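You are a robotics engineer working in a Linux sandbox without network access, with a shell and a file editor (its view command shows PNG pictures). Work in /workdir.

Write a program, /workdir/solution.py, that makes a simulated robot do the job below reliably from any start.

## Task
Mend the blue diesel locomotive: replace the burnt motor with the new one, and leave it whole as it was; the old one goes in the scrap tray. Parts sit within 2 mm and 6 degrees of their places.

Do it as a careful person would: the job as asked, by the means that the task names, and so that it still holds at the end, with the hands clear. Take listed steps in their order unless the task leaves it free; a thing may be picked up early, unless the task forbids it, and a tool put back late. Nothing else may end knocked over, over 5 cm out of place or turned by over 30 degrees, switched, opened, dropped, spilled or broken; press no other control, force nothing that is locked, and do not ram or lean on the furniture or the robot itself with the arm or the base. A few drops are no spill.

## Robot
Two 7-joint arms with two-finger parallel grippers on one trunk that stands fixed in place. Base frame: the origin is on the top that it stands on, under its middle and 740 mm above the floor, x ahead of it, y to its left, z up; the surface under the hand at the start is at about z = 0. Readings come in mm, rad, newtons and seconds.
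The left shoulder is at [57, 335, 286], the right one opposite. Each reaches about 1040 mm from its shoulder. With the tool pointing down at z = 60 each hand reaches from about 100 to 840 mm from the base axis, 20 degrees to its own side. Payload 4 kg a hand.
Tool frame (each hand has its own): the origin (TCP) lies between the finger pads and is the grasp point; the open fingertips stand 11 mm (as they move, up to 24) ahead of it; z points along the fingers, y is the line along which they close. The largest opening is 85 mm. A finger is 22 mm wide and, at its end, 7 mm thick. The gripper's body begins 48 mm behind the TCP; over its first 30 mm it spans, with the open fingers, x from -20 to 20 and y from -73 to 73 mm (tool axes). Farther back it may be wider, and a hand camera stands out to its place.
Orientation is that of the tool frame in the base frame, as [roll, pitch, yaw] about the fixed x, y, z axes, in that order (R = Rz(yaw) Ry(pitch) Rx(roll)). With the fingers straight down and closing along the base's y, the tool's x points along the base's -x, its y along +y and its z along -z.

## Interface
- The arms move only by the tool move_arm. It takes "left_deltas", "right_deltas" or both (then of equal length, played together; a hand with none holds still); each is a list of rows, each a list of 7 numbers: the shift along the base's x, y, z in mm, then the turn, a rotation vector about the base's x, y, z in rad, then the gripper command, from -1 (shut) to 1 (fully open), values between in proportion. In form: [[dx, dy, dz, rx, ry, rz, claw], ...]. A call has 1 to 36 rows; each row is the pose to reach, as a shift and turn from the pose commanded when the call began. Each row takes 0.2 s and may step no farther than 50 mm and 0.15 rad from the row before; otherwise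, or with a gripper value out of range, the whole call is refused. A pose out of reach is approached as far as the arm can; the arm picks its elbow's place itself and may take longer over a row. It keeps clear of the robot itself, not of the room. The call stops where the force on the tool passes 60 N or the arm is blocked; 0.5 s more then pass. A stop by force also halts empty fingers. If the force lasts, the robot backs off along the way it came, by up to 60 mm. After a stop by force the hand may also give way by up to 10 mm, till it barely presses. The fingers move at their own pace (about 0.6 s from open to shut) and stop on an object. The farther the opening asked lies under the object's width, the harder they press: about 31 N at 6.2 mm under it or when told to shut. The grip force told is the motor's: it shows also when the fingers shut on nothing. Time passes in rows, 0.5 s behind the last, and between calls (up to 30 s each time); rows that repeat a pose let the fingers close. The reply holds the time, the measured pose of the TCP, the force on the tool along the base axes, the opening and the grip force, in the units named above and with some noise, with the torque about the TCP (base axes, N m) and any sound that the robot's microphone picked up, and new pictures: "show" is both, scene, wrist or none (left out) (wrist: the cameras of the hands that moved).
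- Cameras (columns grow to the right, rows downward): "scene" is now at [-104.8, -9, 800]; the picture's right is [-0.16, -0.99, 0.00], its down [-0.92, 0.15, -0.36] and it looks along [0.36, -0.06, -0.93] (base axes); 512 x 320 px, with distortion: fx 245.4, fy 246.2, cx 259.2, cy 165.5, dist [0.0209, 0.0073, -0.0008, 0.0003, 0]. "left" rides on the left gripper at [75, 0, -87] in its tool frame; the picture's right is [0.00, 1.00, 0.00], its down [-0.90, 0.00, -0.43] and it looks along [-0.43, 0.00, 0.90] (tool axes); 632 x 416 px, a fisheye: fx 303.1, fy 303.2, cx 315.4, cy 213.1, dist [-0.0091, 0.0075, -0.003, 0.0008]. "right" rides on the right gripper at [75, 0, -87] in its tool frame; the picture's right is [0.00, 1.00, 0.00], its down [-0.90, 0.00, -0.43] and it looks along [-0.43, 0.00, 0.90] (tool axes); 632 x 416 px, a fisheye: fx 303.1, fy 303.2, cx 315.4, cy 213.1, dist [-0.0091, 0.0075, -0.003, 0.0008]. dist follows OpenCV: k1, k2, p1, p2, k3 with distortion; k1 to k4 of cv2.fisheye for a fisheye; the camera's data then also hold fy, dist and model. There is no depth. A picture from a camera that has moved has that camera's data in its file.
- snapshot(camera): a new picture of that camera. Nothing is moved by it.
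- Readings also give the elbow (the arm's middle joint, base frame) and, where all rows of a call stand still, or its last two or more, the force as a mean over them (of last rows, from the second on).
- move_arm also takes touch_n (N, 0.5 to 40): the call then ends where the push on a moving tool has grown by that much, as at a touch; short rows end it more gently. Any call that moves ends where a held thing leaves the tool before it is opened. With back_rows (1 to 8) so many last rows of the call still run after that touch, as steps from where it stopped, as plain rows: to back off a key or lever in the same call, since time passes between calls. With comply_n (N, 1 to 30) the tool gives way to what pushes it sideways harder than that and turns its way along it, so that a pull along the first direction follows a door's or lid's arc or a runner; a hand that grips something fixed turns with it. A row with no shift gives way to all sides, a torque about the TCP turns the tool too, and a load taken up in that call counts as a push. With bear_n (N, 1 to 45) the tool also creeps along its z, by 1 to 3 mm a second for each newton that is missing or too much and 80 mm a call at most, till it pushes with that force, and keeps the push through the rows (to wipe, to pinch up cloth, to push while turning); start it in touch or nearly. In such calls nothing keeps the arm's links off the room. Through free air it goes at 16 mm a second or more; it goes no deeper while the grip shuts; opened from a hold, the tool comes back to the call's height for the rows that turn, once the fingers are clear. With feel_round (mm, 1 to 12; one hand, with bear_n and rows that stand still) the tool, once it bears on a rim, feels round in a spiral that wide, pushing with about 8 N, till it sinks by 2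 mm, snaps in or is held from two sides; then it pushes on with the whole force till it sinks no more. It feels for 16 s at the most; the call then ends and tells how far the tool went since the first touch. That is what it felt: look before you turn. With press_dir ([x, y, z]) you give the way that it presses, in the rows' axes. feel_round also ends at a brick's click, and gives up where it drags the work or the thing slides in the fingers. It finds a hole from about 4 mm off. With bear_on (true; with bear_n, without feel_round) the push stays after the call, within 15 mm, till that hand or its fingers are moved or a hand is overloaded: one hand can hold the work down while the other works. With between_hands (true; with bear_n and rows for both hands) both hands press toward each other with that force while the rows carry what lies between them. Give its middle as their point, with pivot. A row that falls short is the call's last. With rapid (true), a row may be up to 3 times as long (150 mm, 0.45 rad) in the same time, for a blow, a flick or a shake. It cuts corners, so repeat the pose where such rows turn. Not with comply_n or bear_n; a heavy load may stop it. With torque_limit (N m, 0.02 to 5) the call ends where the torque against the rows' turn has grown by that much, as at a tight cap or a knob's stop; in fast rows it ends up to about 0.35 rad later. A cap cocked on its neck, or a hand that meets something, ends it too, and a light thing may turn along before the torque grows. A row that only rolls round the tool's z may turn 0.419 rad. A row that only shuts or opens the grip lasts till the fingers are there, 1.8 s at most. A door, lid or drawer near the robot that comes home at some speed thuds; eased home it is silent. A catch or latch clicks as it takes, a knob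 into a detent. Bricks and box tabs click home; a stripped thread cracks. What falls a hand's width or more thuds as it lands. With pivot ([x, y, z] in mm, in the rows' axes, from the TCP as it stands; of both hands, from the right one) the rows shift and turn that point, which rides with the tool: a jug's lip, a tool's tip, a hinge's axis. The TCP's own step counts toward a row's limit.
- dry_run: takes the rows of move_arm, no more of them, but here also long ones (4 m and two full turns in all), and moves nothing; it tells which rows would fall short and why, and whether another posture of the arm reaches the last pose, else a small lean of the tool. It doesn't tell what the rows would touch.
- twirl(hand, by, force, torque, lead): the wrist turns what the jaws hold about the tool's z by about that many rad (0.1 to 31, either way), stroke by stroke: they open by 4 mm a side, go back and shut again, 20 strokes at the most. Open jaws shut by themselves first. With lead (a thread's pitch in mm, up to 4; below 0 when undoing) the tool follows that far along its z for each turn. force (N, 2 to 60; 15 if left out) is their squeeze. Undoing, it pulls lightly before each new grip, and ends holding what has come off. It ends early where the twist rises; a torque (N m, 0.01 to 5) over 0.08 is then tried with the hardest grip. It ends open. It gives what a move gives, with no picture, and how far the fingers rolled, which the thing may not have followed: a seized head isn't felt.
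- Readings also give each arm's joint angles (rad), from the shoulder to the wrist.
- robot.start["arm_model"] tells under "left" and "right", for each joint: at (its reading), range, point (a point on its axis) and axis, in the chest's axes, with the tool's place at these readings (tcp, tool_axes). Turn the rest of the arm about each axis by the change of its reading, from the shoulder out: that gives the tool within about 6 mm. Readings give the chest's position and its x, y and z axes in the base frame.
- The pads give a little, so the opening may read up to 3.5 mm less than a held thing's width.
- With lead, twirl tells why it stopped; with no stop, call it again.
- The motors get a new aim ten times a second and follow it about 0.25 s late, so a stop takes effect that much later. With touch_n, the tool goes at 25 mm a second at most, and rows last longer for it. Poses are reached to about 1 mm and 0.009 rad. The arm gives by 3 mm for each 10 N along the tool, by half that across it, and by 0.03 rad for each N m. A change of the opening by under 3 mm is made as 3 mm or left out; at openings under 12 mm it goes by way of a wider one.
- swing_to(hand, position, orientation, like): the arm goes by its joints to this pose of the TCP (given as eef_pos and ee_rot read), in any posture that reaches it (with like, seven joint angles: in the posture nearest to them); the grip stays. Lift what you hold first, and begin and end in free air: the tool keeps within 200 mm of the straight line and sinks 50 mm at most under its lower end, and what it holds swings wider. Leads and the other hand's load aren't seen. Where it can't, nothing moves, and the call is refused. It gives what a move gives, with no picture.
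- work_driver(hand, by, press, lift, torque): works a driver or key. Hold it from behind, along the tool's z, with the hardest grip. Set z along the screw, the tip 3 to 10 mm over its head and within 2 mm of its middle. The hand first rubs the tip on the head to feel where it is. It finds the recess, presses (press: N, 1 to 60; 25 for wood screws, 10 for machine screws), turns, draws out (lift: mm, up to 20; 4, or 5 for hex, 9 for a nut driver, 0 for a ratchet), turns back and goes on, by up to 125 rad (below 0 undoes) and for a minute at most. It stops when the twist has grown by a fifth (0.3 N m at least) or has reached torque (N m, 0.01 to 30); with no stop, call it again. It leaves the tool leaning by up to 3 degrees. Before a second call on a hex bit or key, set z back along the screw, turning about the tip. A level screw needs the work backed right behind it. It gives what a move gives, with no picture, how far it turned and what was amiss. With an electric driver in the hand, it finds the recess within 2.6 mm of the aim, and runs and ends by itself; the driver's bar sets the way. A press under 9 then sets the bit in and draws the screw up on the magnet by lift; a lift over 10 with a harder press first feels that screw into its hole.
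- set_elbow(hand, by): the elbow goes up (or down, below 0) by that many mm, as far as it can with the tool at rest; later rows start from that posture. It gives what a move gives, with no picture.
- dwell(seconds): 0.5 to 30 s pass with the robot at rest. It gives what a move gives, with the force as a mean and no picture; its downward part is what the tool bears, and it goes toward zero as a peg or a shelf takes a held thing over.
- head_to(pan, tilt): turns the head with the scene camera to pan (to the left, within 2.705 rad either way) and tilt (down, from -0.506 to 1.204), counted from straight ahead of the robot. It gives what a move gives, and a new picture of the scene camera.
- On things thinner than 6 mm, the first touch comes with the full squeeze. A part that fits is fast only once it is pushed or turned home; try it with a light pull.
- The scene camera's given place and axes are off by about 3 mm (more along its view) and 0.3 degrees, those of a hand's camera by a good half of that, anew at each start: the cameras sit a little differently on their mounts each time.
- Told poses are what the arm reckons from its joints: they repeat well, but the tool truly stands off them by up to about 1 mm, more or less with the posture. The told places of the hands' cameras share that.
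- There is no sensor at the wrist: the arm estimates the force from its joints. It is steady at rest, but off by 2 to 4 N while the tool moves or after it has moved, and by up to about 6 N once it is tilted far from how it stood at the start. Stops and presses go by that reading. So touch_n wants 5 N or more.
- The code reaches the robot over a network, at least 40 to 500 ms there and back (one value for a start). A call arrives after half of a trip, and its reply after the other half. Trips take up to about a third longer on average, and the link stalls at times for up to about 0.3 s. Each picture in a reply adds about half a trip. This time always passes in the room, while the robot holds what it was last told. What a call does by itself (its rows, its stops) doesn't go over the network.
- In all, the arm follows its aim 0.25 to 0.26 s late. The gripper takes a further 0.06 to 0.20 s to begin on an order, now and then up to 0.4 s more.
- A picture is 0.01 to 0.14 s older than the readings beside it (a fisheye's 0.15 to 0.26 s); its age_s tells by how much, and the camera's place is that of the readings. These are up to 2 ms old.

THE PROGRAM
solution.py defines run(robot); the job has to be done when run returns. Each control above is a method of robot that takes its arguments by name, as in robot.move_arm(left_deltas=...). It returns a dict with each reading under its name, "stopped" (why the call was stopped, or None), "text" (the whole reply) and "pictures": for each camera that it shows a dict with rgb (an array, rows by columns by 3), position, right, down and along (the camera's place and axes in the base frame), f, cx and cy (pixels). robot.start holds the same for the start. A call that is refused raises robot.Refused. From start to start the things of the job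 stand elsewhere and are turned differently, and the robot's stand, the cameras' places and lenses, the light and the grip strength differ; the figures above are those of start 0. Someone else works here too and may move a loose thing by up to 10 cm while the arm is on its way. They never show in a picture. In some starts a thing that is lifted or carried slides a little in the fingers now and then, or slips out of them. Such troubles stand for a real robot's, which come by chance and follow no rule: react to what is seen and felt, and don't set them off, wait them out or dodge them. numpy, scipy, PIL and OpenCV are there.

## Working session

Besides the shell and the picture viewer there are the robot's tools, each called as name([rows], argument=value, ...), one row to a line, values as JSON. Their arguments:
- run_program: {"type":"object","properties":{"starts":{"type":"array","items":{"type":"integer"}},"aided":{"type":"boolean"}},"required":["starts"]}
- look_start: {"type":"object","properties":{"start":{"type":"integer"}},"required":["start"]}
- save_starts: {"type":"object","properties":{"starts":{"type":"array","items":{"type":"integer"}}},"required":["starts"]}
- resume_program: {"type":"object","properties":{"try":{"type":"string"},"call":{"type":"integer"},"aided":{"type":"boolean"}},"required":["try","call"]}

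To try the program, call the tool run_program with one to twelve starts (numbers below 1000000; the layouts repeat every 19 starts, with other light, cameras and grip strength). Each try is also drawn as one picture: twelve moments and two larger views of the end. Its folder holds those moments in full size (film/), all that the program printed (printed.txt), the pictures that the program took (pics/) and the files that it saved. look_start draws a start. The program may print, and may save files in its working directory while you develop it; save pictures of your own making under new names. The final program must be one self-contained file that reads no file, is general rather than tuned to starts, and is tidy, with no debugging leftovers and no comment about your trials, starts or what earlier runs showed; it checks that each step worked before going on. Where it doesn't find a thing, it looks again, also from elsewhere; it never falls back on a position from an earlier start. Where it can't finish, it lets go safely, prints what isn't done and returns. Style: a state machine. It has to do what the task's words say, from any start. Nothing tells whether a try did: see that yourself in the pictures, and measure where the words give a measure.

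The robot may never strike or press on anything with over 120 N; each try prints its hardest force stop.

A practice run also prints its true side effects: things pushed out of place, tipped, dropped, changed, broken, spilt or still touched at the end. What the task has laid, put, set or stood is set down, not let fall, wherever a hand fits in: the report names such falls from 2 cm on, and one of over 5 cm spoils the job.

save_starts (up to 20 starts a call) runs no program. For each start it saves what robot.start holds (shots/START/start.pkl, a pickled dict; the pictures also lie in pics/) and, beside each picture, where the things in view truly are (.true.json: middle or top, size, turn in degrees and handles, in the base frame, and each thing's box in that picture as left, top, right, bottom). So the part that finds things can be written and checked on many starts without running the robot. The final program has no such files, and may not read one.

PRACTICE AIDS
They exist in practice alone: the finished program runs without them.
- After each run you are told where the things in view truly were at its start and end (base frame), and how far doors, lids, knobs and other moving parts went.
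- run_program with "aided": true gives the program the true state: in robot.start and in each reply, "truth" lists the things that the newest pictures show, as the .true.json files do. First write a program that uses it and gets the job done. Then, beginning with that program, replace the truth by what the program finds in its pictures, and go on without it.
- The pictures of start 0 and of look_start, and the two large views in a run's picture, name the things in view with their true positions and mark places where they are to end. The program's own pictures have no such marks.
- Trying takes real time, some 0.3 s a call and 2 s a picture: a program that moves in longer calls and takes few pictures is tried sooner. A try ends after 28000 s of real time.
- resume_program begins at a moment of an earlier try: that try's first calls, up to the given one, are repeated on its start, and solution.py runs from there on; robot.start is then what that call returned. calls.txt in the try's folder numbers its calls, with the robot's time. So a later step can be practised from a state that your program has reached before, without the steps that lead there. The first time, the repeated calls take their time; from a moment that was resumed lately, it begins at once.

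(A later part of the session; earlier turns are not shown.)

```bash
cd /workdir; ls dev; cat dev/mk.sh; wc -l dev/p1.py dev/p2.py; cat dev/p1.py
```

```text
__pycache__
aided.py
base.py
cam.py
data.py
e20.py
e21.py
e22.py
e23.py
e24.py
ed.py
kin.py
layouts.pkl
mk.sh
mock.py
p1.py
p1_019.py
p2.py
p2_019.py
p2_old.py
prog.py
show.py
sl.py
t1.py
t2.py
t3.py
t4.py
t5.py
v0.py
vision.py
wrap.py
x1.py
x2.py
x3.py
x4.py
x5.py
#!/bin/bash
cd /workdir; cat dev/p1.py dev/p2.py > dev/prog.py
if [ "$1" = clean ]; then cp dev/prog.py solution.py; else cat dev/prog.py dev/wrap.py $1 > solution.py; fi
python3 -m py_compile solution.py && wc -l solution.py
  333 dev/p1.py
  831 dev/p2.py
 1164 total
"""Replaces the burnt motor of the diesel locomotive.

Body and circuit board are lifted off and laid aside, the burnt motor goes into the scrap tray, the new one into
its seat, and board and body are pressed back on till they click. Lengths are in mm, angles in rad. The frame of a
thing lies in the middle of its underside, with x along it.
"""
import cv2
import numpy as np
from scipy.spatial.transform import Rotation

# ---------------------------------------------------------------------------------------------------- geometry

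DOWN = np.diag([1.0, -1.0, -1.0, 1.0])
inverse = np.linalg.inv


def pose(x=0.0, y=0.0, z=0.0, yaw=0.0):
    c, s = np.cos(yaw), np.sin(yaw)
    return np.array([[c, -s, 0, x], [s, c, 0, y], [0, 0, 1, z], [0, 0, 0, 1.0]])


def twist(shift=(0, 0, 0), turn=(0, 0, 0)):
    frame = pose(*shift)
    frame[:3, :3] = Rotation.from_rotvec(turn).as_matrix()
    return frame


def apply(frame, points):
    return np.asarray(points, float) @ frame[:3, :3].T + frame[:3, 3]


def yaw_of(frame):
    return np.arctan2(frame[1, 0], frame[0, 0])


def wrap(angle):
    return (angle + np.pi) % (2 * np.pi) - np.pi


def lifted(frame, by):
    return pose(z=by) @ frame


def at_height(frame, z):
    return lifted(frame, z - frame[2, 3])


def flat(frame):
    return pose(*frame[:3, 3], yaw_of(frame))


def apart(a, b):
    return np.linalg.norm(a[:2, 3] - b[:2, 3])


def askew(a, b):
    """The angle between the long axes of two frames."""
    return abs(wrap(2 * (yaw_of(a) - yaw_of(b)))) / 2


def facing(frame, like):
    """The frame or its half turn, whichever heads more like the other frame."""
    return frame if frame[:2, 0] @ like[:2, 0] >= 0 else frame @ pose(yaw=np.pi)


def grid(x0, x1, y0, y1, step):
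    return np.stack(np.meshgrid(np.arange(x0, x1, step), np.arange(y0, y1, step), indexing="ij"), -1)


def raised(xy, z):
    return np.concatenate([xy, np.full(xy.shape[:-1] + (1,), float(z))], -1)


def distance_to(frame, size, xy):
    """How far points lie from a rectangle."""
    local = np.abs((xy - frame[:2, 3]) @ frame[:2, :2])
    return np.linalg.norm(np.maximum(local - np.array(size[:2]) / 2, 0), axis=-1)


def beyond_rim(frame, size, xy):
    """How far points lie outside a rectangle's rim; inside it, below zero."""
    return (np.abs((xy - frame[:2, 3]) @ frame[:2, :2]) - np.array(size[:2]) / 2).max(-1)


# ---------------------------------------------------------------------------------------------------- looks

DARK, LIGHT = (-1 / 3, -1 / 3, -1 / 3), (1 / 3, 1 / 3, 1 / 3)
GREEN, HOLE, GOLD, BRASS, RED = (-1, 1, 0), (0.5, -1, 0), (1, 0, 0), (0, 1, -1), (1, -1, 0)
BOTH, NEAR, FAR = (1, -1), (1,), (-1,)


def tints(colours):
    """Measures of white-balanced colours whose contrasts hold in light and shade."""
    r, g, b = np.moveaxis(colours, -1, 0)
    level = (r + g + b) / 3 + 0.03
    return {"light": np.log(level), "dark": -np.log(level), "green": (g - np.maximum(r, b)) / level,
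            "blue": (b - r) / level, "brass": (np.minimum(r, g) - b) / level, "red": (r - g) / level}


def cue(tint, full, *pairs, sides=BOTH):
    """At either end of a thing, the tint at a point exceeds that at a second point, or a number, by `full`."""
    def mirrored(p, sx, sy):
        return (p[0] * sx, p[1] * sy, p[2]) if isinstance(p, tuple) else p
    return [(tint, full, [(mirrored(a, sx, sy), mirrored(b, sx, sy)) for a, b in pairs for sy in sides])
            for sx in BOTH]


def edge(channel, points, normals, tangents=None, ends=BOTH):
    """Rows of point, normal, tangent and the colour channel that falls along the normal, for both sides."""
    normals = np.broadcast_to(normals, np.shape(points))
    tangents = np.cross((0, 0, 1), normals) if tangents is None else tangents
    rows = np.hstack([points, normals, tangents, np.tile(channel, (len(points), 1))])
    return np.vstack([rows * ([sx, sy, 1] * 3 + [1, 1, 1]) for sx in ends for sy in BOTH])


def flank(channel, x0, x1, y, z, out=1, ends=BOTH):
    return edge(channel, np.linspace((x0, y, z), (x1, y, z), int((x1 - x0) / 4) + 2), (0, out, 0), ends=ends)


def butt(channel, x, y0, y1, z, out=1):
    return edge(channel, np.linspace((x, y0, z), (x, y1, z), int((y1 - y0) / 1.5) + 1), (out, 0, 0))


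def ring(channel, x, z, radius, degrees, ends=BOTH):
    angles = np.radians(degrees)
    normals = np.c_[np.cos(angles), np.sin(angles), 0 * angles]
    return edge(channel, normals * radius + (x, 0, z), normals, ends=ends)


def wheel_rim(x, out, ends):
    angles = np.radians((5, 18, 31, 44))
    s, c = np.sin(angles), np.cos(angles)
    return edge(BRASS, np.c_[0 * s + x, 7 * s, 8 + 7 * c], (out, 0, 0), np.c_[0 * s, c, -s], ends)


def on_sheet(x, up):
    """A point on the face of the leaflet, which leans back from its foot."""
    return x, up * 0.5 - 89, round(up * 0.866)


class Look:
    """Cues find a thing in a picture; edges then tell its place exactly. Its near end is the camera's."""

    def __init__(self, cues, edges=(), enough=0.7):
        self.enough = enough             # the score that makes a place worth measuring
        self.cues = [group for groups in cues for group in groups]
        self.edges = np.vstack(edges) if edges else None


# The roof with its two dark fans.
BODY_LOOK = Look(
    [cue("dark", 0.4, ((52, 0, 36), (63, 0, 36)), ((48, 0, 36), (37, 0, 36)), ((50, 2, 36), (50, 12, 36))),
     cue("blue", 0.08, ((10, 8, 36), 0.0), ((30, 8, 36), 0.0), ((75, 8, 36), 0.0), ((95, 8, 36), 0.0))],
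    [ring(DARK, 50, 36, 8, np.arange(7.5, 180, 15))])
# The green plate with its blue block, gold tracks, chips and holes.
BOARD_LOOK = Look(
    [cue("green", 0.2, ((36, 5, 2), (36, 17, 2)), ((47, 5, 2), (57, 5, 2)), ((40, 5, 2), (40, 17, 2))),
     cue("blue", 0.4, ((8, 3, 10), (36, 3, 2)))],
    [flank(GOLD, 20, 48, 10.3, 1.7), flank(GOLD, 20, 48, 8.7, 1.7, -1), butt(GOLD, 17, 9.5, 9.5, 1.7, -1),
     butt(GREEN, 51, 1, 7, 1.6), butt(GREEN, 29, 0.7, 2.3, 2.4, -1), flank(GREEN, 23, 27, 4, 2.4, -1),
     ring(HOLE, 44, 1.6, 2.4, (20, 60, 90))])
# Two brass flywheels, and between them a bright or a scorched can.
WHEELS = cue("brass", 0.35, ((24, 2, 13), (24, 14, 8)), ((24, 2, 13), (6, 2, 16)), ((24, 2, 13), (44, 2, 8)))
WHEEL_EDGES = [flank(BRASS, 22, 27, 6.8, 8), wheel_rim(18.7, -1, NEAR), wheel_rim(29, 1, FAR)]
NEW_LOOK = Look([WHEELS, cue("light", 0.5, ((7, 3, 16), -0.9))], WHEEL_EDGES)
BURNT_LOOK = Look([WHEELS, cue("dark", 0.5, ((7, 3, 16), 0.3))], WHEEL_EDGES)
# The stand's orange jaws, and the grey blocks with their pins. This frame lies on the table.
CHASSIS_LOOK = Look(
    [cue("red", 0.4, ((13, 21.5, 25), (13, 33, 25)), ((13, 21.5, 25), (30, 21.5, 25)), ((13, 21.5, 25), (13, 11, 25))),
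     cue("blue", 0.06, ((60, 8, 47), 0.0), ((75, 8, 47), 0.0), ((92, 8, 47), 0.0))],
    [flank(DARK, 45, 100, 17.3, 29), butt(LIGHT, 38, 1, 11.5, 47, -1),
     ring(BRASS, 44, 47.3, 2, (0, 40, 80), NEAR), ring(BRASS, 44, 47.3, 2, (100, 140, 180), FAR)])
SCRAP_LOOK = Look(
    [cue("red", 0.6, ((56, 10, 12), (76, 10, 12)), ((56, 40, 12), (76, 40, 12))),
     cue("red", 0.6, ((20, 41, 12), (20, 61, 12)), ((54, 41, 12), (54, 61, 12)))],
    [flank(RED, 5, 55, 50, 15), butt(RED, 65, 5, 40, 15)], enough=0.5)
# The white sheet with its line of title.
LEAFLET_LOOK = Look(
    [cue("light", 0.2, *[(on_sheet(x, 16), (x, -103, 0)) for x in (30, 80, 140, 185)], sides=NEAR),
     cue("light", 0.2, *[(on_sheet(196, up), on_sheet(224, up)) for up in (16, 110, 215)], sides=NEAR),
     cue("dark", 0.2, *[(on_sheet(x, 284), on_sheet(x, 215)) for x in (20, 55, 90, 125, 160)], sides=NEAR)])


# ---------------------------------------------------------------------------------------------------- seeing

LYING = (5, 5, 3, 1e-3, 1e-3, 0.07)      # doubt in x, y, z, roll, pitch and yaw of a thing that lies flat
FALLEN = (5, 5, 6, 1e-3, 0.06, 0.07)
HELD = (3, 2, 6, 1e-3, 0.02, 0.02)


class View:
    """A picture, balanced so that the table is white. Screens are boxes that ride on the tool and hide things."""

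    def __init__(self, picture, shift=(0, 0, 0), tool=None, screens=()):
        self.picture, self.tool, self.screens = picture, tool, screens
        self.eye = np.add(picture["position"], shift)
        self.axes = np.array([picture["right"], picture["down"], picture["along"]], float)
        self.rgb = picture["rgb"].astype(np.float32)
        table = raised(grid(60, 480, -480, 480, 8), 0)
        colours = self.colours(table)[self.shows(table)]
        if len(colours) < 100:
            colours = self.rgb.reshape(-1, 3)
        level = colours.sum(1)
        low, high = np.percentile(level, (50, 90))
        self.rgb /= np.median(colours[(level >= low) & (level <= high)], 0) + 1

    def pixels(self, points):
        x, y, z = np.moveaxis((points - self.eye) @ self.axes.T, -1, 0)
        p, k = self.picture, list(self.picture["dist"])
        if p["model"] == "fisheye":
            r = np.hypot(x, y) + 1e-9
            angle = np.arctan2(r, z)
            scale = angle * np.polyval(k[::-1] + [1], angle ** 2) / r
            x, y = x * scale, y * scale
        else:
            x, y = x / z, y / z
            r2 = x * x + y * y
            scale = np.polyval([k[4], k[1], k[0], 1], r2)
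            x, y = (x * scale + 2 * k[2] * x * y + k[3] * (r2 + 2 * x * x),
                    y * scale + 2 * k[3] * x * y + k[2] * (r2 + 2 * y * y))
        return np.stack([p["f"] * x + p["cx"], p["fy"] * y + p["cy"]], -1)

    def colours(self, points):
        uv = self.pixels(points).astype(np.float32)
        return cv2.remap(self.rgb, uv[..., 0], uv[..., 1], cv2.INTER_LINEAR, borderMode=cv2.BORDER_REPLICATE)

    def shows(self, points):
        uv, size = self.pixels(points), np.array(self.rgb.shape[1::-1])
        shown = ((uv > 2) & (uv < size - 3)).all(-1) & (np.linalg.norm(uv - size / 2, axis=-1) < 0.49 * size[0])
        if self.screens:
            eye = apply(inverse(self.tool), self.eye)
            rays = apply(inverse(self.tool), points) - eye + 1e-9
            for low, high in self.screens:
                a, b = (np.array(low) - eye) / rays, (np.array(high) - eye) / rays
                enter = np.minimum(a, b).max(-1)
                shown &= (enter > np.maximum(a, b).min(-1)) | (enter > 1) | (enter < 0)
        return shown

    def search(self, look, z, area, step, allowed=None):
        """The score (0 to 1) and frame of the best place in an area for a thing whose underside is at z."""
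        points = [p for _, _, pairs in look.cues for pair in pairs for p in pair if isinstance(p, tuple)]
        rim = int(max(np.hypot(*p[:2]) for p in points) / step) + 2
        cells = grid(*np.add(area, np.array([-1, 1, -1, 1]) * rim * step), step)
        places = cells[rim:-rim, rim:-rim]
        layers = {}
        for height in {p[2] for p in points}:
            plane = raised(cells, z + height)
            colours = cv2.GaussianBlur(self.colours(plane), (0, 0), 0.6)
            colours[~self.shows(plane)] = np.nan
            layers[height] = tints(colours)

        def tint_at(tint, point, turn):
            if not isinstance(point, tuple):
                return point
            i, j = np.rint(apply(turn, point)[:2] / step).astype(int) + rim
            return layers[point[2]][tint][i:i + places.shape[0], j:j + places.shape[1]]

        mask = allowed(places) if allowed else 1
        best = (-1.0, None)
        for yaw in np.radians(np.arange(-180, 0, 3)):
            turn, total = pose(yaw=yaw), 0
            for tint, full, pairs in look.cues:
                contrasts = [(tint_at(tint, a, turn) - tint_at(tint, b, turn)) * (2 / full) for a, b in pairs]
                met = sum(np.nan_to_num(np.tanh(contrast), nan=0.3) for contrast in contrasts)
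                total = total + np.log(np.maximum(met / len(pairs), 0.03))
            score = cv2.GaussianBlur(np.exp(total / len(look.cues)), (0, 0), 0.7) * mask
            i, j = np.unravel_index(score.argmax(), score.shape)
            if score[i, j] > best[0]:
                best = (float(score[i, j]), pose(*places[i, j], z, yaw))
        return best

    def probe(self, edges, frame, span):
        """For each edge point: how its channel falls across the edge, and how the edge shifts with the frame."""
        points, normals, tangents, channels = np.split(edges, 4, axis=1)
        offsets = np.arange(-span - 0.6, span + 0.7, 0.2)
        lines = points[:, None] + offsets[:, None] * normals[:, None]
        profile = sum(np.einsum("nkc,nc->nk", self.colours(apply(frame, lines + s * tangents[:, None])), channels)
                      for s in (-0.6, 0, 0.6)) / 3
        fall = cv2.GaussianBlur(-np.gradient(profile, 0.2, axis=1), (9, 1), 1.5)[:, 3:-3]
        shown = self.shows(apply(frame, lines[:, 3:-3]))
        spots = apply(frame, points)
        scale = np.linalg.norm(self.pixels(apply(frame, points + normals)) - self.pixels(spots), axis=1)
        pull = np.cross(tangents, (spots - self.eye) @ frame[:3, :3])
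        pull /= (pull * normals).sum(1, keepdims=True)
        slopes = np.hstack([pull, np.cross(points, pull)])
        return offsets[3:-3], fall * shown / scale[:, None], shown.all(1), scale, slopes

    def fit(self, look, guess, doubt=LYING):
        """Pulls a look's edges onto the picture's. Gives the share of them that match, and the frame."""
        flip = pose(yaw=np.pi * (guess[:3, 0] @ (self.eye - guess[:3, 3]) < 0))
        frame, doubt, total = guess @ flip, np.array(doubt), np.zeros(6)
        for freedoms, width in (([1, 5], 1.3), ([0, 2], 1.6), ([1, 5], 0.4), ([0, 2], 0.6)):
            offsets, fall, _, scale, slopes = self.probe(look.edges, frame, 14)
            merit = cv2.GaussianBlur(np.sqrt(np.maximum(fall, 0)), (15, 1), 2 * width) * scale[:, None]
            trials = np.zeros((41 * 41, 6))
            trials[:, freedoms] = grid(-20, 21, -20, 21, 1).reshape(-1, 2) / 20 * width * doubt[freedoms]
            index = np.clip(np.rint((trials @ slopes.T - offsets[0]) / 0.2).astype(int), 0, len(offsets) - 1)
            sums = merit[np.arange(len(merit)), index].sum(1) + 1e-6
            change = trials[(sums * (1 - 0.01 * (((trials + total) / doubt) ** 2).sum(1))).argmax()]
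            frame, total = frame @ twist(change[:3], change[3:]), total + change
        # A seventh freedom lets both flanks swell alike, as blur and a slanting view make them do.
        flanks = np.abs(look.edges[:, 4:5]) > 0.99
        stiffness = np.diag(np.r_[doubt, 0.5] ** -2)
        for span in (1.6, 1.2, 1.2):
            offsets, fall, seen, scale, slopes = self.probe(look.edges, frame, span)
            k = 1 + (fall * np.exp(-0.5 * (offsets / span) ** 2))[:, 1:-1].argmax(1)
            before, peak, after = (fall[np.arange(len(k)), k + d] for d in (-1, 0, 1))
            miss = offsets[k] + 0.1 * np.clip((before - after) / np.minimum(before - 2 * peak + after, -1e-6), -3, 3)
            strong = seen * np.clip(peak / 0.02, 0, 1) ** 2
            slopes, change = np.hstack([slopes, flanks]), np.zeros(7)
            for _ in range(6):
                left = miss - slopes @ change
                weights = strong * (scale / 0.7) ** 2 / (1 + (left / (0.4 * span)) ** 2) ** 2
                change = np.linalg.solve(slopes.T @ (slopes * weights[:, None]) + stiffness,
                                         slopes.T @ (weights * miss) - stiffness @ np.r_[total, 0])
            frame, total = frame @ twist(change[:3], change[3:6]), total + change[:6]
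        matched = strong * (np.abs(left) * np.minimum(scale, 1.5) < 0.7)
        return matched.sum() / max(seen.sum(), 0.4 * len(seen)), frame @ flip

    def measure(self, thing, guess):
        """Fits a thing that lies about there. If it has fallen, one of its ends may be propped up."""
        if not thing.fallen:
            return self.fit(thing.look, guess)
        fits = [self.fit(thing.look, flat(guess) @ twist(turn=(0, pitch, 0)), FALLEN) for pitch in (0, 0.25, -0.25)]
        return max(fits, key=lambda fit: fit[0] - 0.4 * abs(fit[1][2, 0]))

    def bare_room(self, cells, step):
        """For each cell of the table, how far it lies from anything that is not bare table."""
        plane = raised(cells, 0)
        colours = cv2.GaussianBlur(self.colours(plane), (0, 0), 0.8)
        slope = np.hypot(*np.gradient(np.log(colours + 0.05), axis=(0, 1))).max(-1)
        bare = (slope < 0.05) & (np.ptp(colours, axis=-1) < 0.15) & (colours.mean(-1) > 0.45) & self.shows(plane)
        return step * cv2.distanceTransform(bare.astype(np.uint8), cv2.DIST_L2, 5)
```

```bash
cd /workdir; sed -n 1,420p dev/p2.py
```

```text
# ---------------------------------------------------------------------------------------------------- arms

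OPEN = 85.0
LOOK_Z, WIDE_LOOK_Z = 130, 230           # heights of the TCP for looking and for empty travel
WRIST = 309.5                            # from the TCP back to the middle of the wrist
REACH = (255, 722)                       # from the shoulder to the wrist
HAND = np.array([(x, side * y, z) for side in BOTH                       # the outline of the open hand with its camera
                 for x, y, z in ((0, 52, 22), (-20, 73, -20), (20, 73, -20), (95, 20, -70))])
STOWED_JOINTS = [-1.0, 0.15, 0.0, 1.9, 0.0, 1.1, 1.6]


class Trouble(Exception):
    """A step went wrong and may be tried again."""


class Hopeless(Exception):
    """The job can't be finished."""


class Arm:
    def __init__(self, robot, name, tall_room):
        self.robot, self.name, self.reply = robot, name, robot.start
        self.tall_room = tall_room       # tells how far points lie from what the hand can't pass over
        self.side = 1 if name == "left" else -1
        self.shoulder = np.array([60, self.side * 335, 286])
        self.easy_yaw = -self.side * np.pi / 2
        self.opening = OPEN
        self.fingertips = 0              # how sharply their inner edges showed, summed over the pictures
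        self.camera_shift = np.zeros(3)  # of the hand's camera from its told place, in tool axes
        self.load = None                 # the part in the fingers,
        self.grasp = None                # its frame in the tool's,
        self.held_width = 0.0            # the opening read when it was taken,
        self.misjudged = 0.0             # and how much too high the camera saw it then
        self.clicked = False

    def reading(self, key):
        return self.reply[f"{self.name}_{key}"]

    @property
    def tool(self):
        frame = pose(*self.reading("eef_pos"))
        frame[:3, :3] = Rotation.from_euler("xyz", self.reading("ee_rot")).as_matrix()
        return frame

    @property
    def carried(self):
        return self.tool @ self.grasp

    @property
    def push(self):
        return self.reply.get(f"{self.name}_mean force", self.reading("force"))[2]

    def strain(self, tool):
        """How far the wrist is turned from its easy yaw."""
        return wrap(yaw_of(tool) - self.easy_yaw)

    def to_wrist(self, tool):
        return apply(tool, (0, 0, -WRIST)) - self.shoulder

    def reaches(self, tool, rise=0):
        return all(REACH[0] < np.linalg.norm(self.to_wrist(lifted(tool, z))) < REACH[1] for z in (0, rise))

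    def within_reach(self, tool):
        """The nearest pose at that height that is in reach and clear of the trunk."""
        tool = pose(max(0, 125 - tool[0, 3])) @ tool
        out = self.to_wrist(tool)
        low, high = np.sqrt(np.maximum(np.square(REACH) - out[2] ** 2, 0))
        radius = np.linalg.norm(out[:2])
        return pose(*(out[:2] * (np.clip(radius, low, high) / radius - 1))) @ tool

    def swerve(self, tool):
        """Shifts a pose on the way back or ahead, till hand and load clear the shoulder and all tall things."""
        outline = HAND
        if self.load:
            flanks = [np.multiply(self.load.size, (x, y, 0)) for x in np.linspace(-0.5, 0.5, 9) for y in (-0.5, 0.5)]
            outline = np.vstack([HAND * (1, 0.6, 1), apply(self.grasp, flanks)])
        shifts = np.arange(min(0, 120 - tool[0, 3]) // 6 * 6, 121, 6)[:, None] * (1, 0, 0)
        room = self.tall_room(apply(tool, outline) + shifts[:, None]).min(1)
        out = np.linalg.norm(self.to_wrist(tool) + shifts, axis=1)
        merit = np.minimum(room, 14) - 0.5 * np.maximum(REACH[0] - out, 0) - 0.02 * abs(shifts[:, 0])
        return pose(*shifts[merit.argmax()]) @ tool

    def send(self, rows, **options):
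        """Plays rows of shift and turn. Tells whether a touch ended them."""
        claw = 2 * self.opening / OPEN - 1
        rows = [[*map(float, row), claw] for row in rows]
        self.reply = self.robot.move_arm(**{f"{self.name}_deltas": rows}, **options)
        self.clicked |= "snap" in str(self.reply.get("heard"))
        stopped = self.reply["stopped"]
        if self.load and ("left the tool" in str(stopped) or self.reading("width") < self.held_width - 1.6):
            part, self.load.frame, self.load = self.load, self.carried, None
            part.fallen = True
            raise Trouble(f"the {part.name} slipped out of the fingers")
        if stopped and not ("touch_n" in options or "bear_n" in options):
            raise Trouble(f"the {self.name} hand was stopped: {stopped}")
        return bool(stopped)

    def move(self, *frames, step=40, hold=0, **options):
        """Takes the tool straight from frame to frame. Tells whether a touch ended the move."""
        path = [self.tool]
        for goal in frames:
            start = path[-1]
            shift, turn = goal[:3, 3] - start[:3, 3], Rotation.from_matrix(goal[:3, :3] @ start[:3, :3].T).as_rotvec()
            count = int(np.ceil(max(1, np.linalg.norm(shift) / step, np.linalg.norm(turn) / 0.13)))
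            for share in np.arange(1, count + 1) / count:
                path.append(twist(start[:3, 3] + shift * share, turn * share))
                path[-1][:3, :3] = path[-1][:3, :3] @ start[:3, :3]
        path = path[1:] + [path[-1]] * hold
        for first in range(0, len(path), 34):
            here = self.tool
            rows = [np.r_[f[:3, 3] - here[:3, 3], Rotation.from_matrix(f[:3, :3] @ here[:3, :3].T).as_rotvec()]
                    for f in path[first:first + 34]]
            if self.send(rows, **options):
                return True
        if np.linalg.norm(self.tool[:3, 3] - path[-1][:3, 3]) > 12:
            raise Trouble(f"the {self.name} hand fell short of its aim")
        return False

    def settle(self, tool, within):
        for _ in range(3):
            if apart(self.tool, tool) <= within:
                break
            self.move(tool, hold=1)

    def set_fingers(self, opening):
        self.opening = opening
        self.send([np.zeros(6)] * 2)

    def pinch(self, part):
        """Shuts the fingers on each width that the part has. Gives by how much they stay too wide or narrow."""
        for width in part.widths:
            self.set_fingers(max(width - part.squeeze, 0))
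            if self.reading("width") > width - 1.6:
                break
        return self.reading("width") - width

    def travel_to(self, tool):
        """The way for the empty hand: up, across and down, turning the wrist by way of its easy yaw."""
        here, height = self.tool, max(LOOK_Z, tool[2, 3])
        if apart(here, tool) < 20 and askew(here, tool) < 0.3 and abs(self.strain(here) - self.strain(tool)) < 0.3:
            return [tool]
        ends = [(*frame[:2, 3], max(height, here[2, 3]), self.easy_yaw + self.strain(frame)) for frame in (here, tool)]
        count = int(max(apart(here, tool) / 36, abs(self.strain(here) - self.strain(tool)) / 0.12)) + 2
        across = [self.swerve(self.within_reach(pose(*place) @ DOWN)) for place in np.linspace(*ends, count)[1:-1]]
        return [at_height(here, max(LOOK_Z, here[2, 3])), *across, at_height(tool, height), tool]

    def look(self, *frames, step=40):
        self.move(*frames, step=step, hold=2, show="wrist")
        if self.opening == OPEN:
            self.gauge_camera()
        return self.view()

    def view(self, at_load=False):
        """The newest picture of this hand, less what the gripper and, unless it is the subject, the load hide."""
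        half = self.reading("width") / 2
        screens = [((-22, -45, -80), (22, 45, -45))]
        for thick, inner, outer, top, tip in ((12.5, half - 0.5, half + 10, -20, 25), (21, half - 4, 75, -60, -17)):
            screens += [((-thick, inner, top), (thick, outer, tip)), ((-thick, -outer, top), (thick, -inner, tip))]
        if self.load and not at_load:
            for x, y, z in self.load.blocks:
                corners = apply(self.grasp, [(sx * (x + 1), sy * (y + 1), h) for sx in BOTH for sy in BOTH for h in (0, z)])
                screens.append((corners.min(0), corners.max(0)))
        return View(self.reply["pictures"][self.name], self.tool[:3, :3] @ self.camera_shift, self.tool, screens)

    def gauge_camera(self):
        """Where the open fingertips show tells how far the camera sits from its told place, across and along."""
        edges = flank(DARK, 1, 8, self.reading("width") / 2, 11, -1, NEAR)
        offsets, fall, *_ = View(self.reply["pictures"][self.name]).probe(edges, self.tool, 7)
        self.fingertips = self.fingertips + np.median(np.split(fall, 2), 1)
        plus, minus = offsets[self.fingertips.argmax(1)]
        self.camera_shift = np.clip([0, (plus - minus) / 2, -(plus + minus) / 0.87], -4, 4)

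    def see_load(self):
        """Measures in the newest picture how the load sits in the fingers. Tells whether it sits squarely."""
        view = self.view(at_load=True)
        match, frame = view.fit(self.load.look, self.carried, HELD)
        if match < 0.6 or frame[2, 3] < self.carried[2, 3] - 6:
            slid = view.fit(self.load.look, lifted(self.carried, -0.7 * self.load.sag), HELD)
            match, frame = slid if slid[0] > max(match - 0.05, 0.7) else (match, frame)
        if match > 0.6:
            depth, self.grasp = self.grasp[2, 3], inverse(self.tool) @ lifted(frame, -self.misjudged)
            if abs(self.grasp[2, 3] - depth) < 1.5:
                self.grasp[2, 3] = depth
        return match > 0.6

    def gate(self):
        return pose(280, self.side * 330, 260, -self.side * 1.2) @ DOWN

    def stow(self):
        """Takes the hand out to its own side. Shelves may hang ahead, so it comes back level before it rises."""
        self.opening = OPEN
        here = self.tool
        clear = self.within_reach(at_height(here, max(here[2, 3], 200)))
        back = pose(min(0, 300 - clear[0, 3])) @ clear
        aside = back.copy()
        aside[:3, 3] = 280, self.side * max(320, self.side * here[1, 3]), 280
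        self.move(clear, back, aside)
        turned = Rotation.from_matrix((pose(yaw=-self.side * 0.6) @ DOWN)[:3, :3]).as_euler("xyz")
        try:
            self.reply = self.robot.swing_to(hand=self.name, position=[230, self.side * 620, 250],
                                             orientation=turned.tolist(), like=STOWED_JOINTS)
        except self.robot.Refused:
            self.move(self.gate(), pose(230, self.side * 620, 250, -self.side * 0.6) @ DOWN)

    def deploy(self):
        self.look(self.gate(), pose(260, self.side * 50, 240, self.easy_yaw) @ DOWN)


# ---------------------------------------------------------------------------------------------------- things

class Thing:
    def __init__(self, name, look, size):
        self.name, self.look, self.size = name, look, size
        self.frame = None                # where it was seen last
        self.level = 0                   # the height of what it rests on
        self.fallen = False              # its level and its tilt are unknown


class Part(Thing):
    """Blocks are half length, half width and height of the boxes that make up its shape. The first of its widths
    is that of the upright part; the fingers are told to shut by `squeeze` more. Less than `lead_in` above its
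    seat, it has found its way in. It is carried high enough to slide down in the fingers by `sag`."""

    def __init__(self, name, look, blocks, seat_z, grip_z, widths, squeeze, lead_in, sag=11):
        length, breadth, height = np.max(blocks, 0)
        super().__init__(name, look, (2 * length, 2 * breadth, height))
        self.blocks, self.seat_z, self.grip_z, self.widths, self.squeeze = blocks, seat_z, grip_z, widths, squeeze
        self.lead_in, self.sag, self.level, self.seated = lead_in, sag, seat_z, True


MOTOR_BLOCKS = [(17, 10, 16), (35.5, 7, 15)]
TRAY, TRAY_FLOOR = (130, 100, 16), 4
ANY_LEVEL = (2, 16, 30, 46)
WORKPLACE = (90, 520, -520, 520)
CELL = 4
ROBOT_FEET = [(pose(), (154, 56)), (pose(), (96, 96)), (pose(60, 335), (100, 100)), (pose(60, -335), (100, 100))]
HEAD_POSES = [(0.0, 1.15), (-0.45, 1.1), (0.45, 1.1), (0.0, 0.95)]
ASIDE, SCRAP, SEAT = "aside", "in the scrap tray", "in its place"
MOST_SETBACKS, MOST_DETOURS = 20, 12


# ---------------------------------------------------------------------------------------------------- the job

class Repair:
    """A state machine. Each state is a method that returns the next one, or None at the end."""

    def __init__(self, robot):
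        self.robot = robot
        self.arms = [Arm(robot, name, self.tall_room) for name in ("right", "left")]
        self.arm = None                  # the arm at work; the other one is stowed
        self.body = Part("body", BODY_LOOK, [(107, 17.5, 36)], 29, 31, [35], 35, 6, sag=20)
        self.board = Part("circuit board", BOARD_LOOK, [(51, 12, 2.5), (15, 8, 10)], 47, 26.8, [16], 16, 3.3)
        self.burnt = Part("burnt motor", BURNT_LOOK, MOTOR_BLOCKS, 29, 28.8, [20, 16], 2.5, 2.5)
        self.new = Part("new motor", NEW_LOOK, MOTOR_BLOCKS, 29, 28.5, [20, 16], 2.5, 2.5)
        self.new.level, self.new.seated = TRAY_FLOOR, False
        self.chassis = Thing("chassis", CHASSIS_LOOK, (270, 70, 57))
        self.scrap = Thing("scrap tray", SCRAP_LOOK, TRAY)
        self.spares = Thing("spares tray", None, TRAY)
        self.leaflet = Thing("leaflet", LEAFLET_LOOK, (425, 500, 265))
        self.motors = [self.burnt, self.new]
        self.parts = [self.body, self.board, *self.motors]
        self.steps = [(self.body, ASIDE), (self.board, ASIDE), (self.burnt, SCRAP),
                      (self.new, SEAT), (self.board, SEAT), (self.body, SEAT)]
        self.cells = grid(*WORKPLACE, CELL)
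        self.bare = None                 # how much bare table lies round each cell
        self.taken = []                  # spots that turned out not to be free
        self.hold = None                 # the tool's frame in the part's, for the grip to come
        self.detour = False              # the part is to be laid aside and taken up anew
        self.target = None
        self.board_play = np.eye(4)      # the chassis' frame in that of the board on it
        self.setbacks = self.detours = 0
        self.retries = 0                 # the setbacks since the last step was done

    part = property(lambda self: self.steps[0][0])
    goal = property(lambda self: self.steps[0][1])

    def run(self):
        state = self.survey
        while state:
            try:
                state = state()
            except (Trouble, self.robot.Refused) as trouble:
                print(f"Setback: {trouble}.")
                self.setbacks, self.retries = self.setbacks + 1, self.retries + 1
                state = self.recover if self.setbacks <= MOST_SETBACKS else self.give_up
            except Hopeless as reason:
                print(f"Stopping: {reason}.")
                state = self.give_up

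    # ------------------------------------------------------------------------------------------------ states

    def survey(self):
        """Stows both arms and finds the things with the head's camera."""
        for arm in self.arms:
            arm.stow()
        wanted = [self.body, self.scrap, self.new]
        for view in self.head_views():
            for thing in wanted:
                if thing.frame is None:
                    score, frame = view.search(thing.look, thing.level, WORKPLACE, 3, self.before_leaflet)
                    thing.frame = frame if score > 0.8 else None
            if all(thing.frame is not None for thing in wanted):
                break
        for thing in wanted:
            if thing.frame is None:
                self.track_down(thing)
        self.chassis.frame = at_height(self.body.frame, 0)
        self.spares.frame = at_height(self.new.frame, 0)
        self.new.frame = facing(self.new.frame, self.body.frame)
        return self.find

    def find(self):
        """Brings a hand that can take the part over it."""
        part, body = self.part, self.body
        if part.seated:
            part.frame = at_height(self.chassis.frame, part.seat_z)
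        for _ in range(4):
            expected = part.frame
            self.use(self.plan_grip())
            view = self.track_down(part)
            if part.seated:
                self.chassis.frame = at_height(part.frame, 0)
            if self.goal == SCRAP and self.in_scrap(part):
                return self.check
            if apart(part.frame, expected) < 20 and askew(part.frame, expected) < 0.2:
                break
        else:
            raise Trouble(f"the {part.name} is not where it was a moment ago")
        if part.fallen and part is not body:
            self.recognise(view, body, spread=80)
            if part.frame[2, 3] < 20 and distance_to(body.frame, body.size, part.frame[:2, 3]) < 34:
                self.steps.insert(0, (body, ASIDE))
                raise Trouble(f"the body leaves no room to take the {part.name}")
        return self.grip

    def grip(self):
        """Measures the part from close by and takes it. The fingers feel for the right height."""
        arm, part = self.arm, self.part
        opening = arm.opening = part.widths[0] + (12 if part.fallen else 18)
        hover = lifted(self.resting(part) @ self.hold, part.size[2] + 34 - part.grip_z)
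        hover = at_height(hover, max(hover[2, 3], 82 * part.fallen))
        match, frame = arm.look(*arm.travel_to(hover)).measure(part, part.frame)
        if match < (0.45 if part.fallen else 0.6):
            raise Trouble(f"the {part.name} doesn't show clearly from close by")
        part.frame = frame
        tool = lifted(self.resting(part) @ self.hold, -2 * part.fallen)
        arm.settle(at_height(tool, arm.tool[2, 3]), 0.7)
        for _ in range(5):
            blocked = arm.move(tool, step=5, touch_n=8)
            if blocked:
                arm.move(lifted(arm.tool, 1.5))
            excess = arm.pinch(part)
            if abs(excess) < 1.6 and arm.reading("grip_force") > 6:
                arm.load, arm.held_width = part, arm.reading("width")
                arm.grasp, arm.misjudged = inverse(arm.tool) @ self.resting(part), (frame - self.resting(part))[2, 3]
                arm.grasp[1, 3] = 0
                return self.lift
            arm.set_fingers(opening)
            if excess > 0:
                tool = lifted(arm.tool, 4 if part.fallen else 1.5)
            elif not part.fallen:
                break
            elif blocked:
                return self.drag_clear
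            else:
                tool = lifted(arm.tool, -7)
        raise Trouble(f"the fingers didn't close on the {part.name}")

    def drag_clear(self):
        """A finger has landed on something beside the part: draws the part away from the nearest wall."""
        spot = self.resting(self.part)
        flanks = apply(spot, [(0, 20, 0), (0, -20, 0)])[:, :2]
        left, right = np.min([beyond_rim(self.chassis.frame, self.chassis.size, flanks),
                              *(abs(beyond_rim(tray.frame, TRAY, flanks)) for tray in (self.scrap, self.spares))], 0)
        self.stroke(spot if left > right else spot @ pose(yaw=np.pi), 28)
        raise Trouble(f"the {self.part.name} had to be drawn clear")

    def topple(self):
        """Tips a motor that lies on its side over by its upper edge."""
        self.stroke(self.resting(self.part) @ pose(y=10), 16)
        raise Trouble(f"the {self.part.name} lay on its side")

    def lift(self):
        """Draws the part straight up, off its catches if it has any."""
        arm, part = self.arm, self.part
        part.seated = False
        arm.move(lifted(arm.tool, 8), step=2)
        arm.look(lifted(arm.tool, max(0, self.headroom(arm.carried) - arm.carried[2, 3])), step=12)
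        square = arm.see_load() and not part.fallen and not self.held_on_side()
        self.detour |= self.goal == SEAT and not square
        if self.detour or self.goal == ASIDE:
            return self.carry_aside
        return self.carry_to_scrap if self.goal == SCRAP else self.carry_to_seat

    def carry_aside(self):
        self.target = self.free_spot()
        self.carry(self.target)
        return self.set_down

    def carry_to_scrap(self):
        for _ in range(3):
            self.target = facing(at_height(self.scrap.frame, TRAY_FLOOR), self.arm.carried)
            if not self.arm.reaches(self.target @ inverse(self.arm.grasp), 30):
                break
            if not self.recognise(self.carry(self.target), self.scrap):
                break
            if apart(self.scrap.frame, self.target) < 12 and askew(self.scrap.frame, self.target) < 0.3:
                return self.set_down
        return self.lose_sight_of(self.scrap)

    def carry_to_seat(self):
        """Stops short of the seat, where one picture shows both the load and the chassis, and measures both."""
        arm, part = self.arm, self.part
        for _ in range(3):
            seat = self.seat(part)
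            if not arm.reaches(seat @ inverse(arm.grasp), 40):
                break
            ahead = facing(seat, arm.tool)
```

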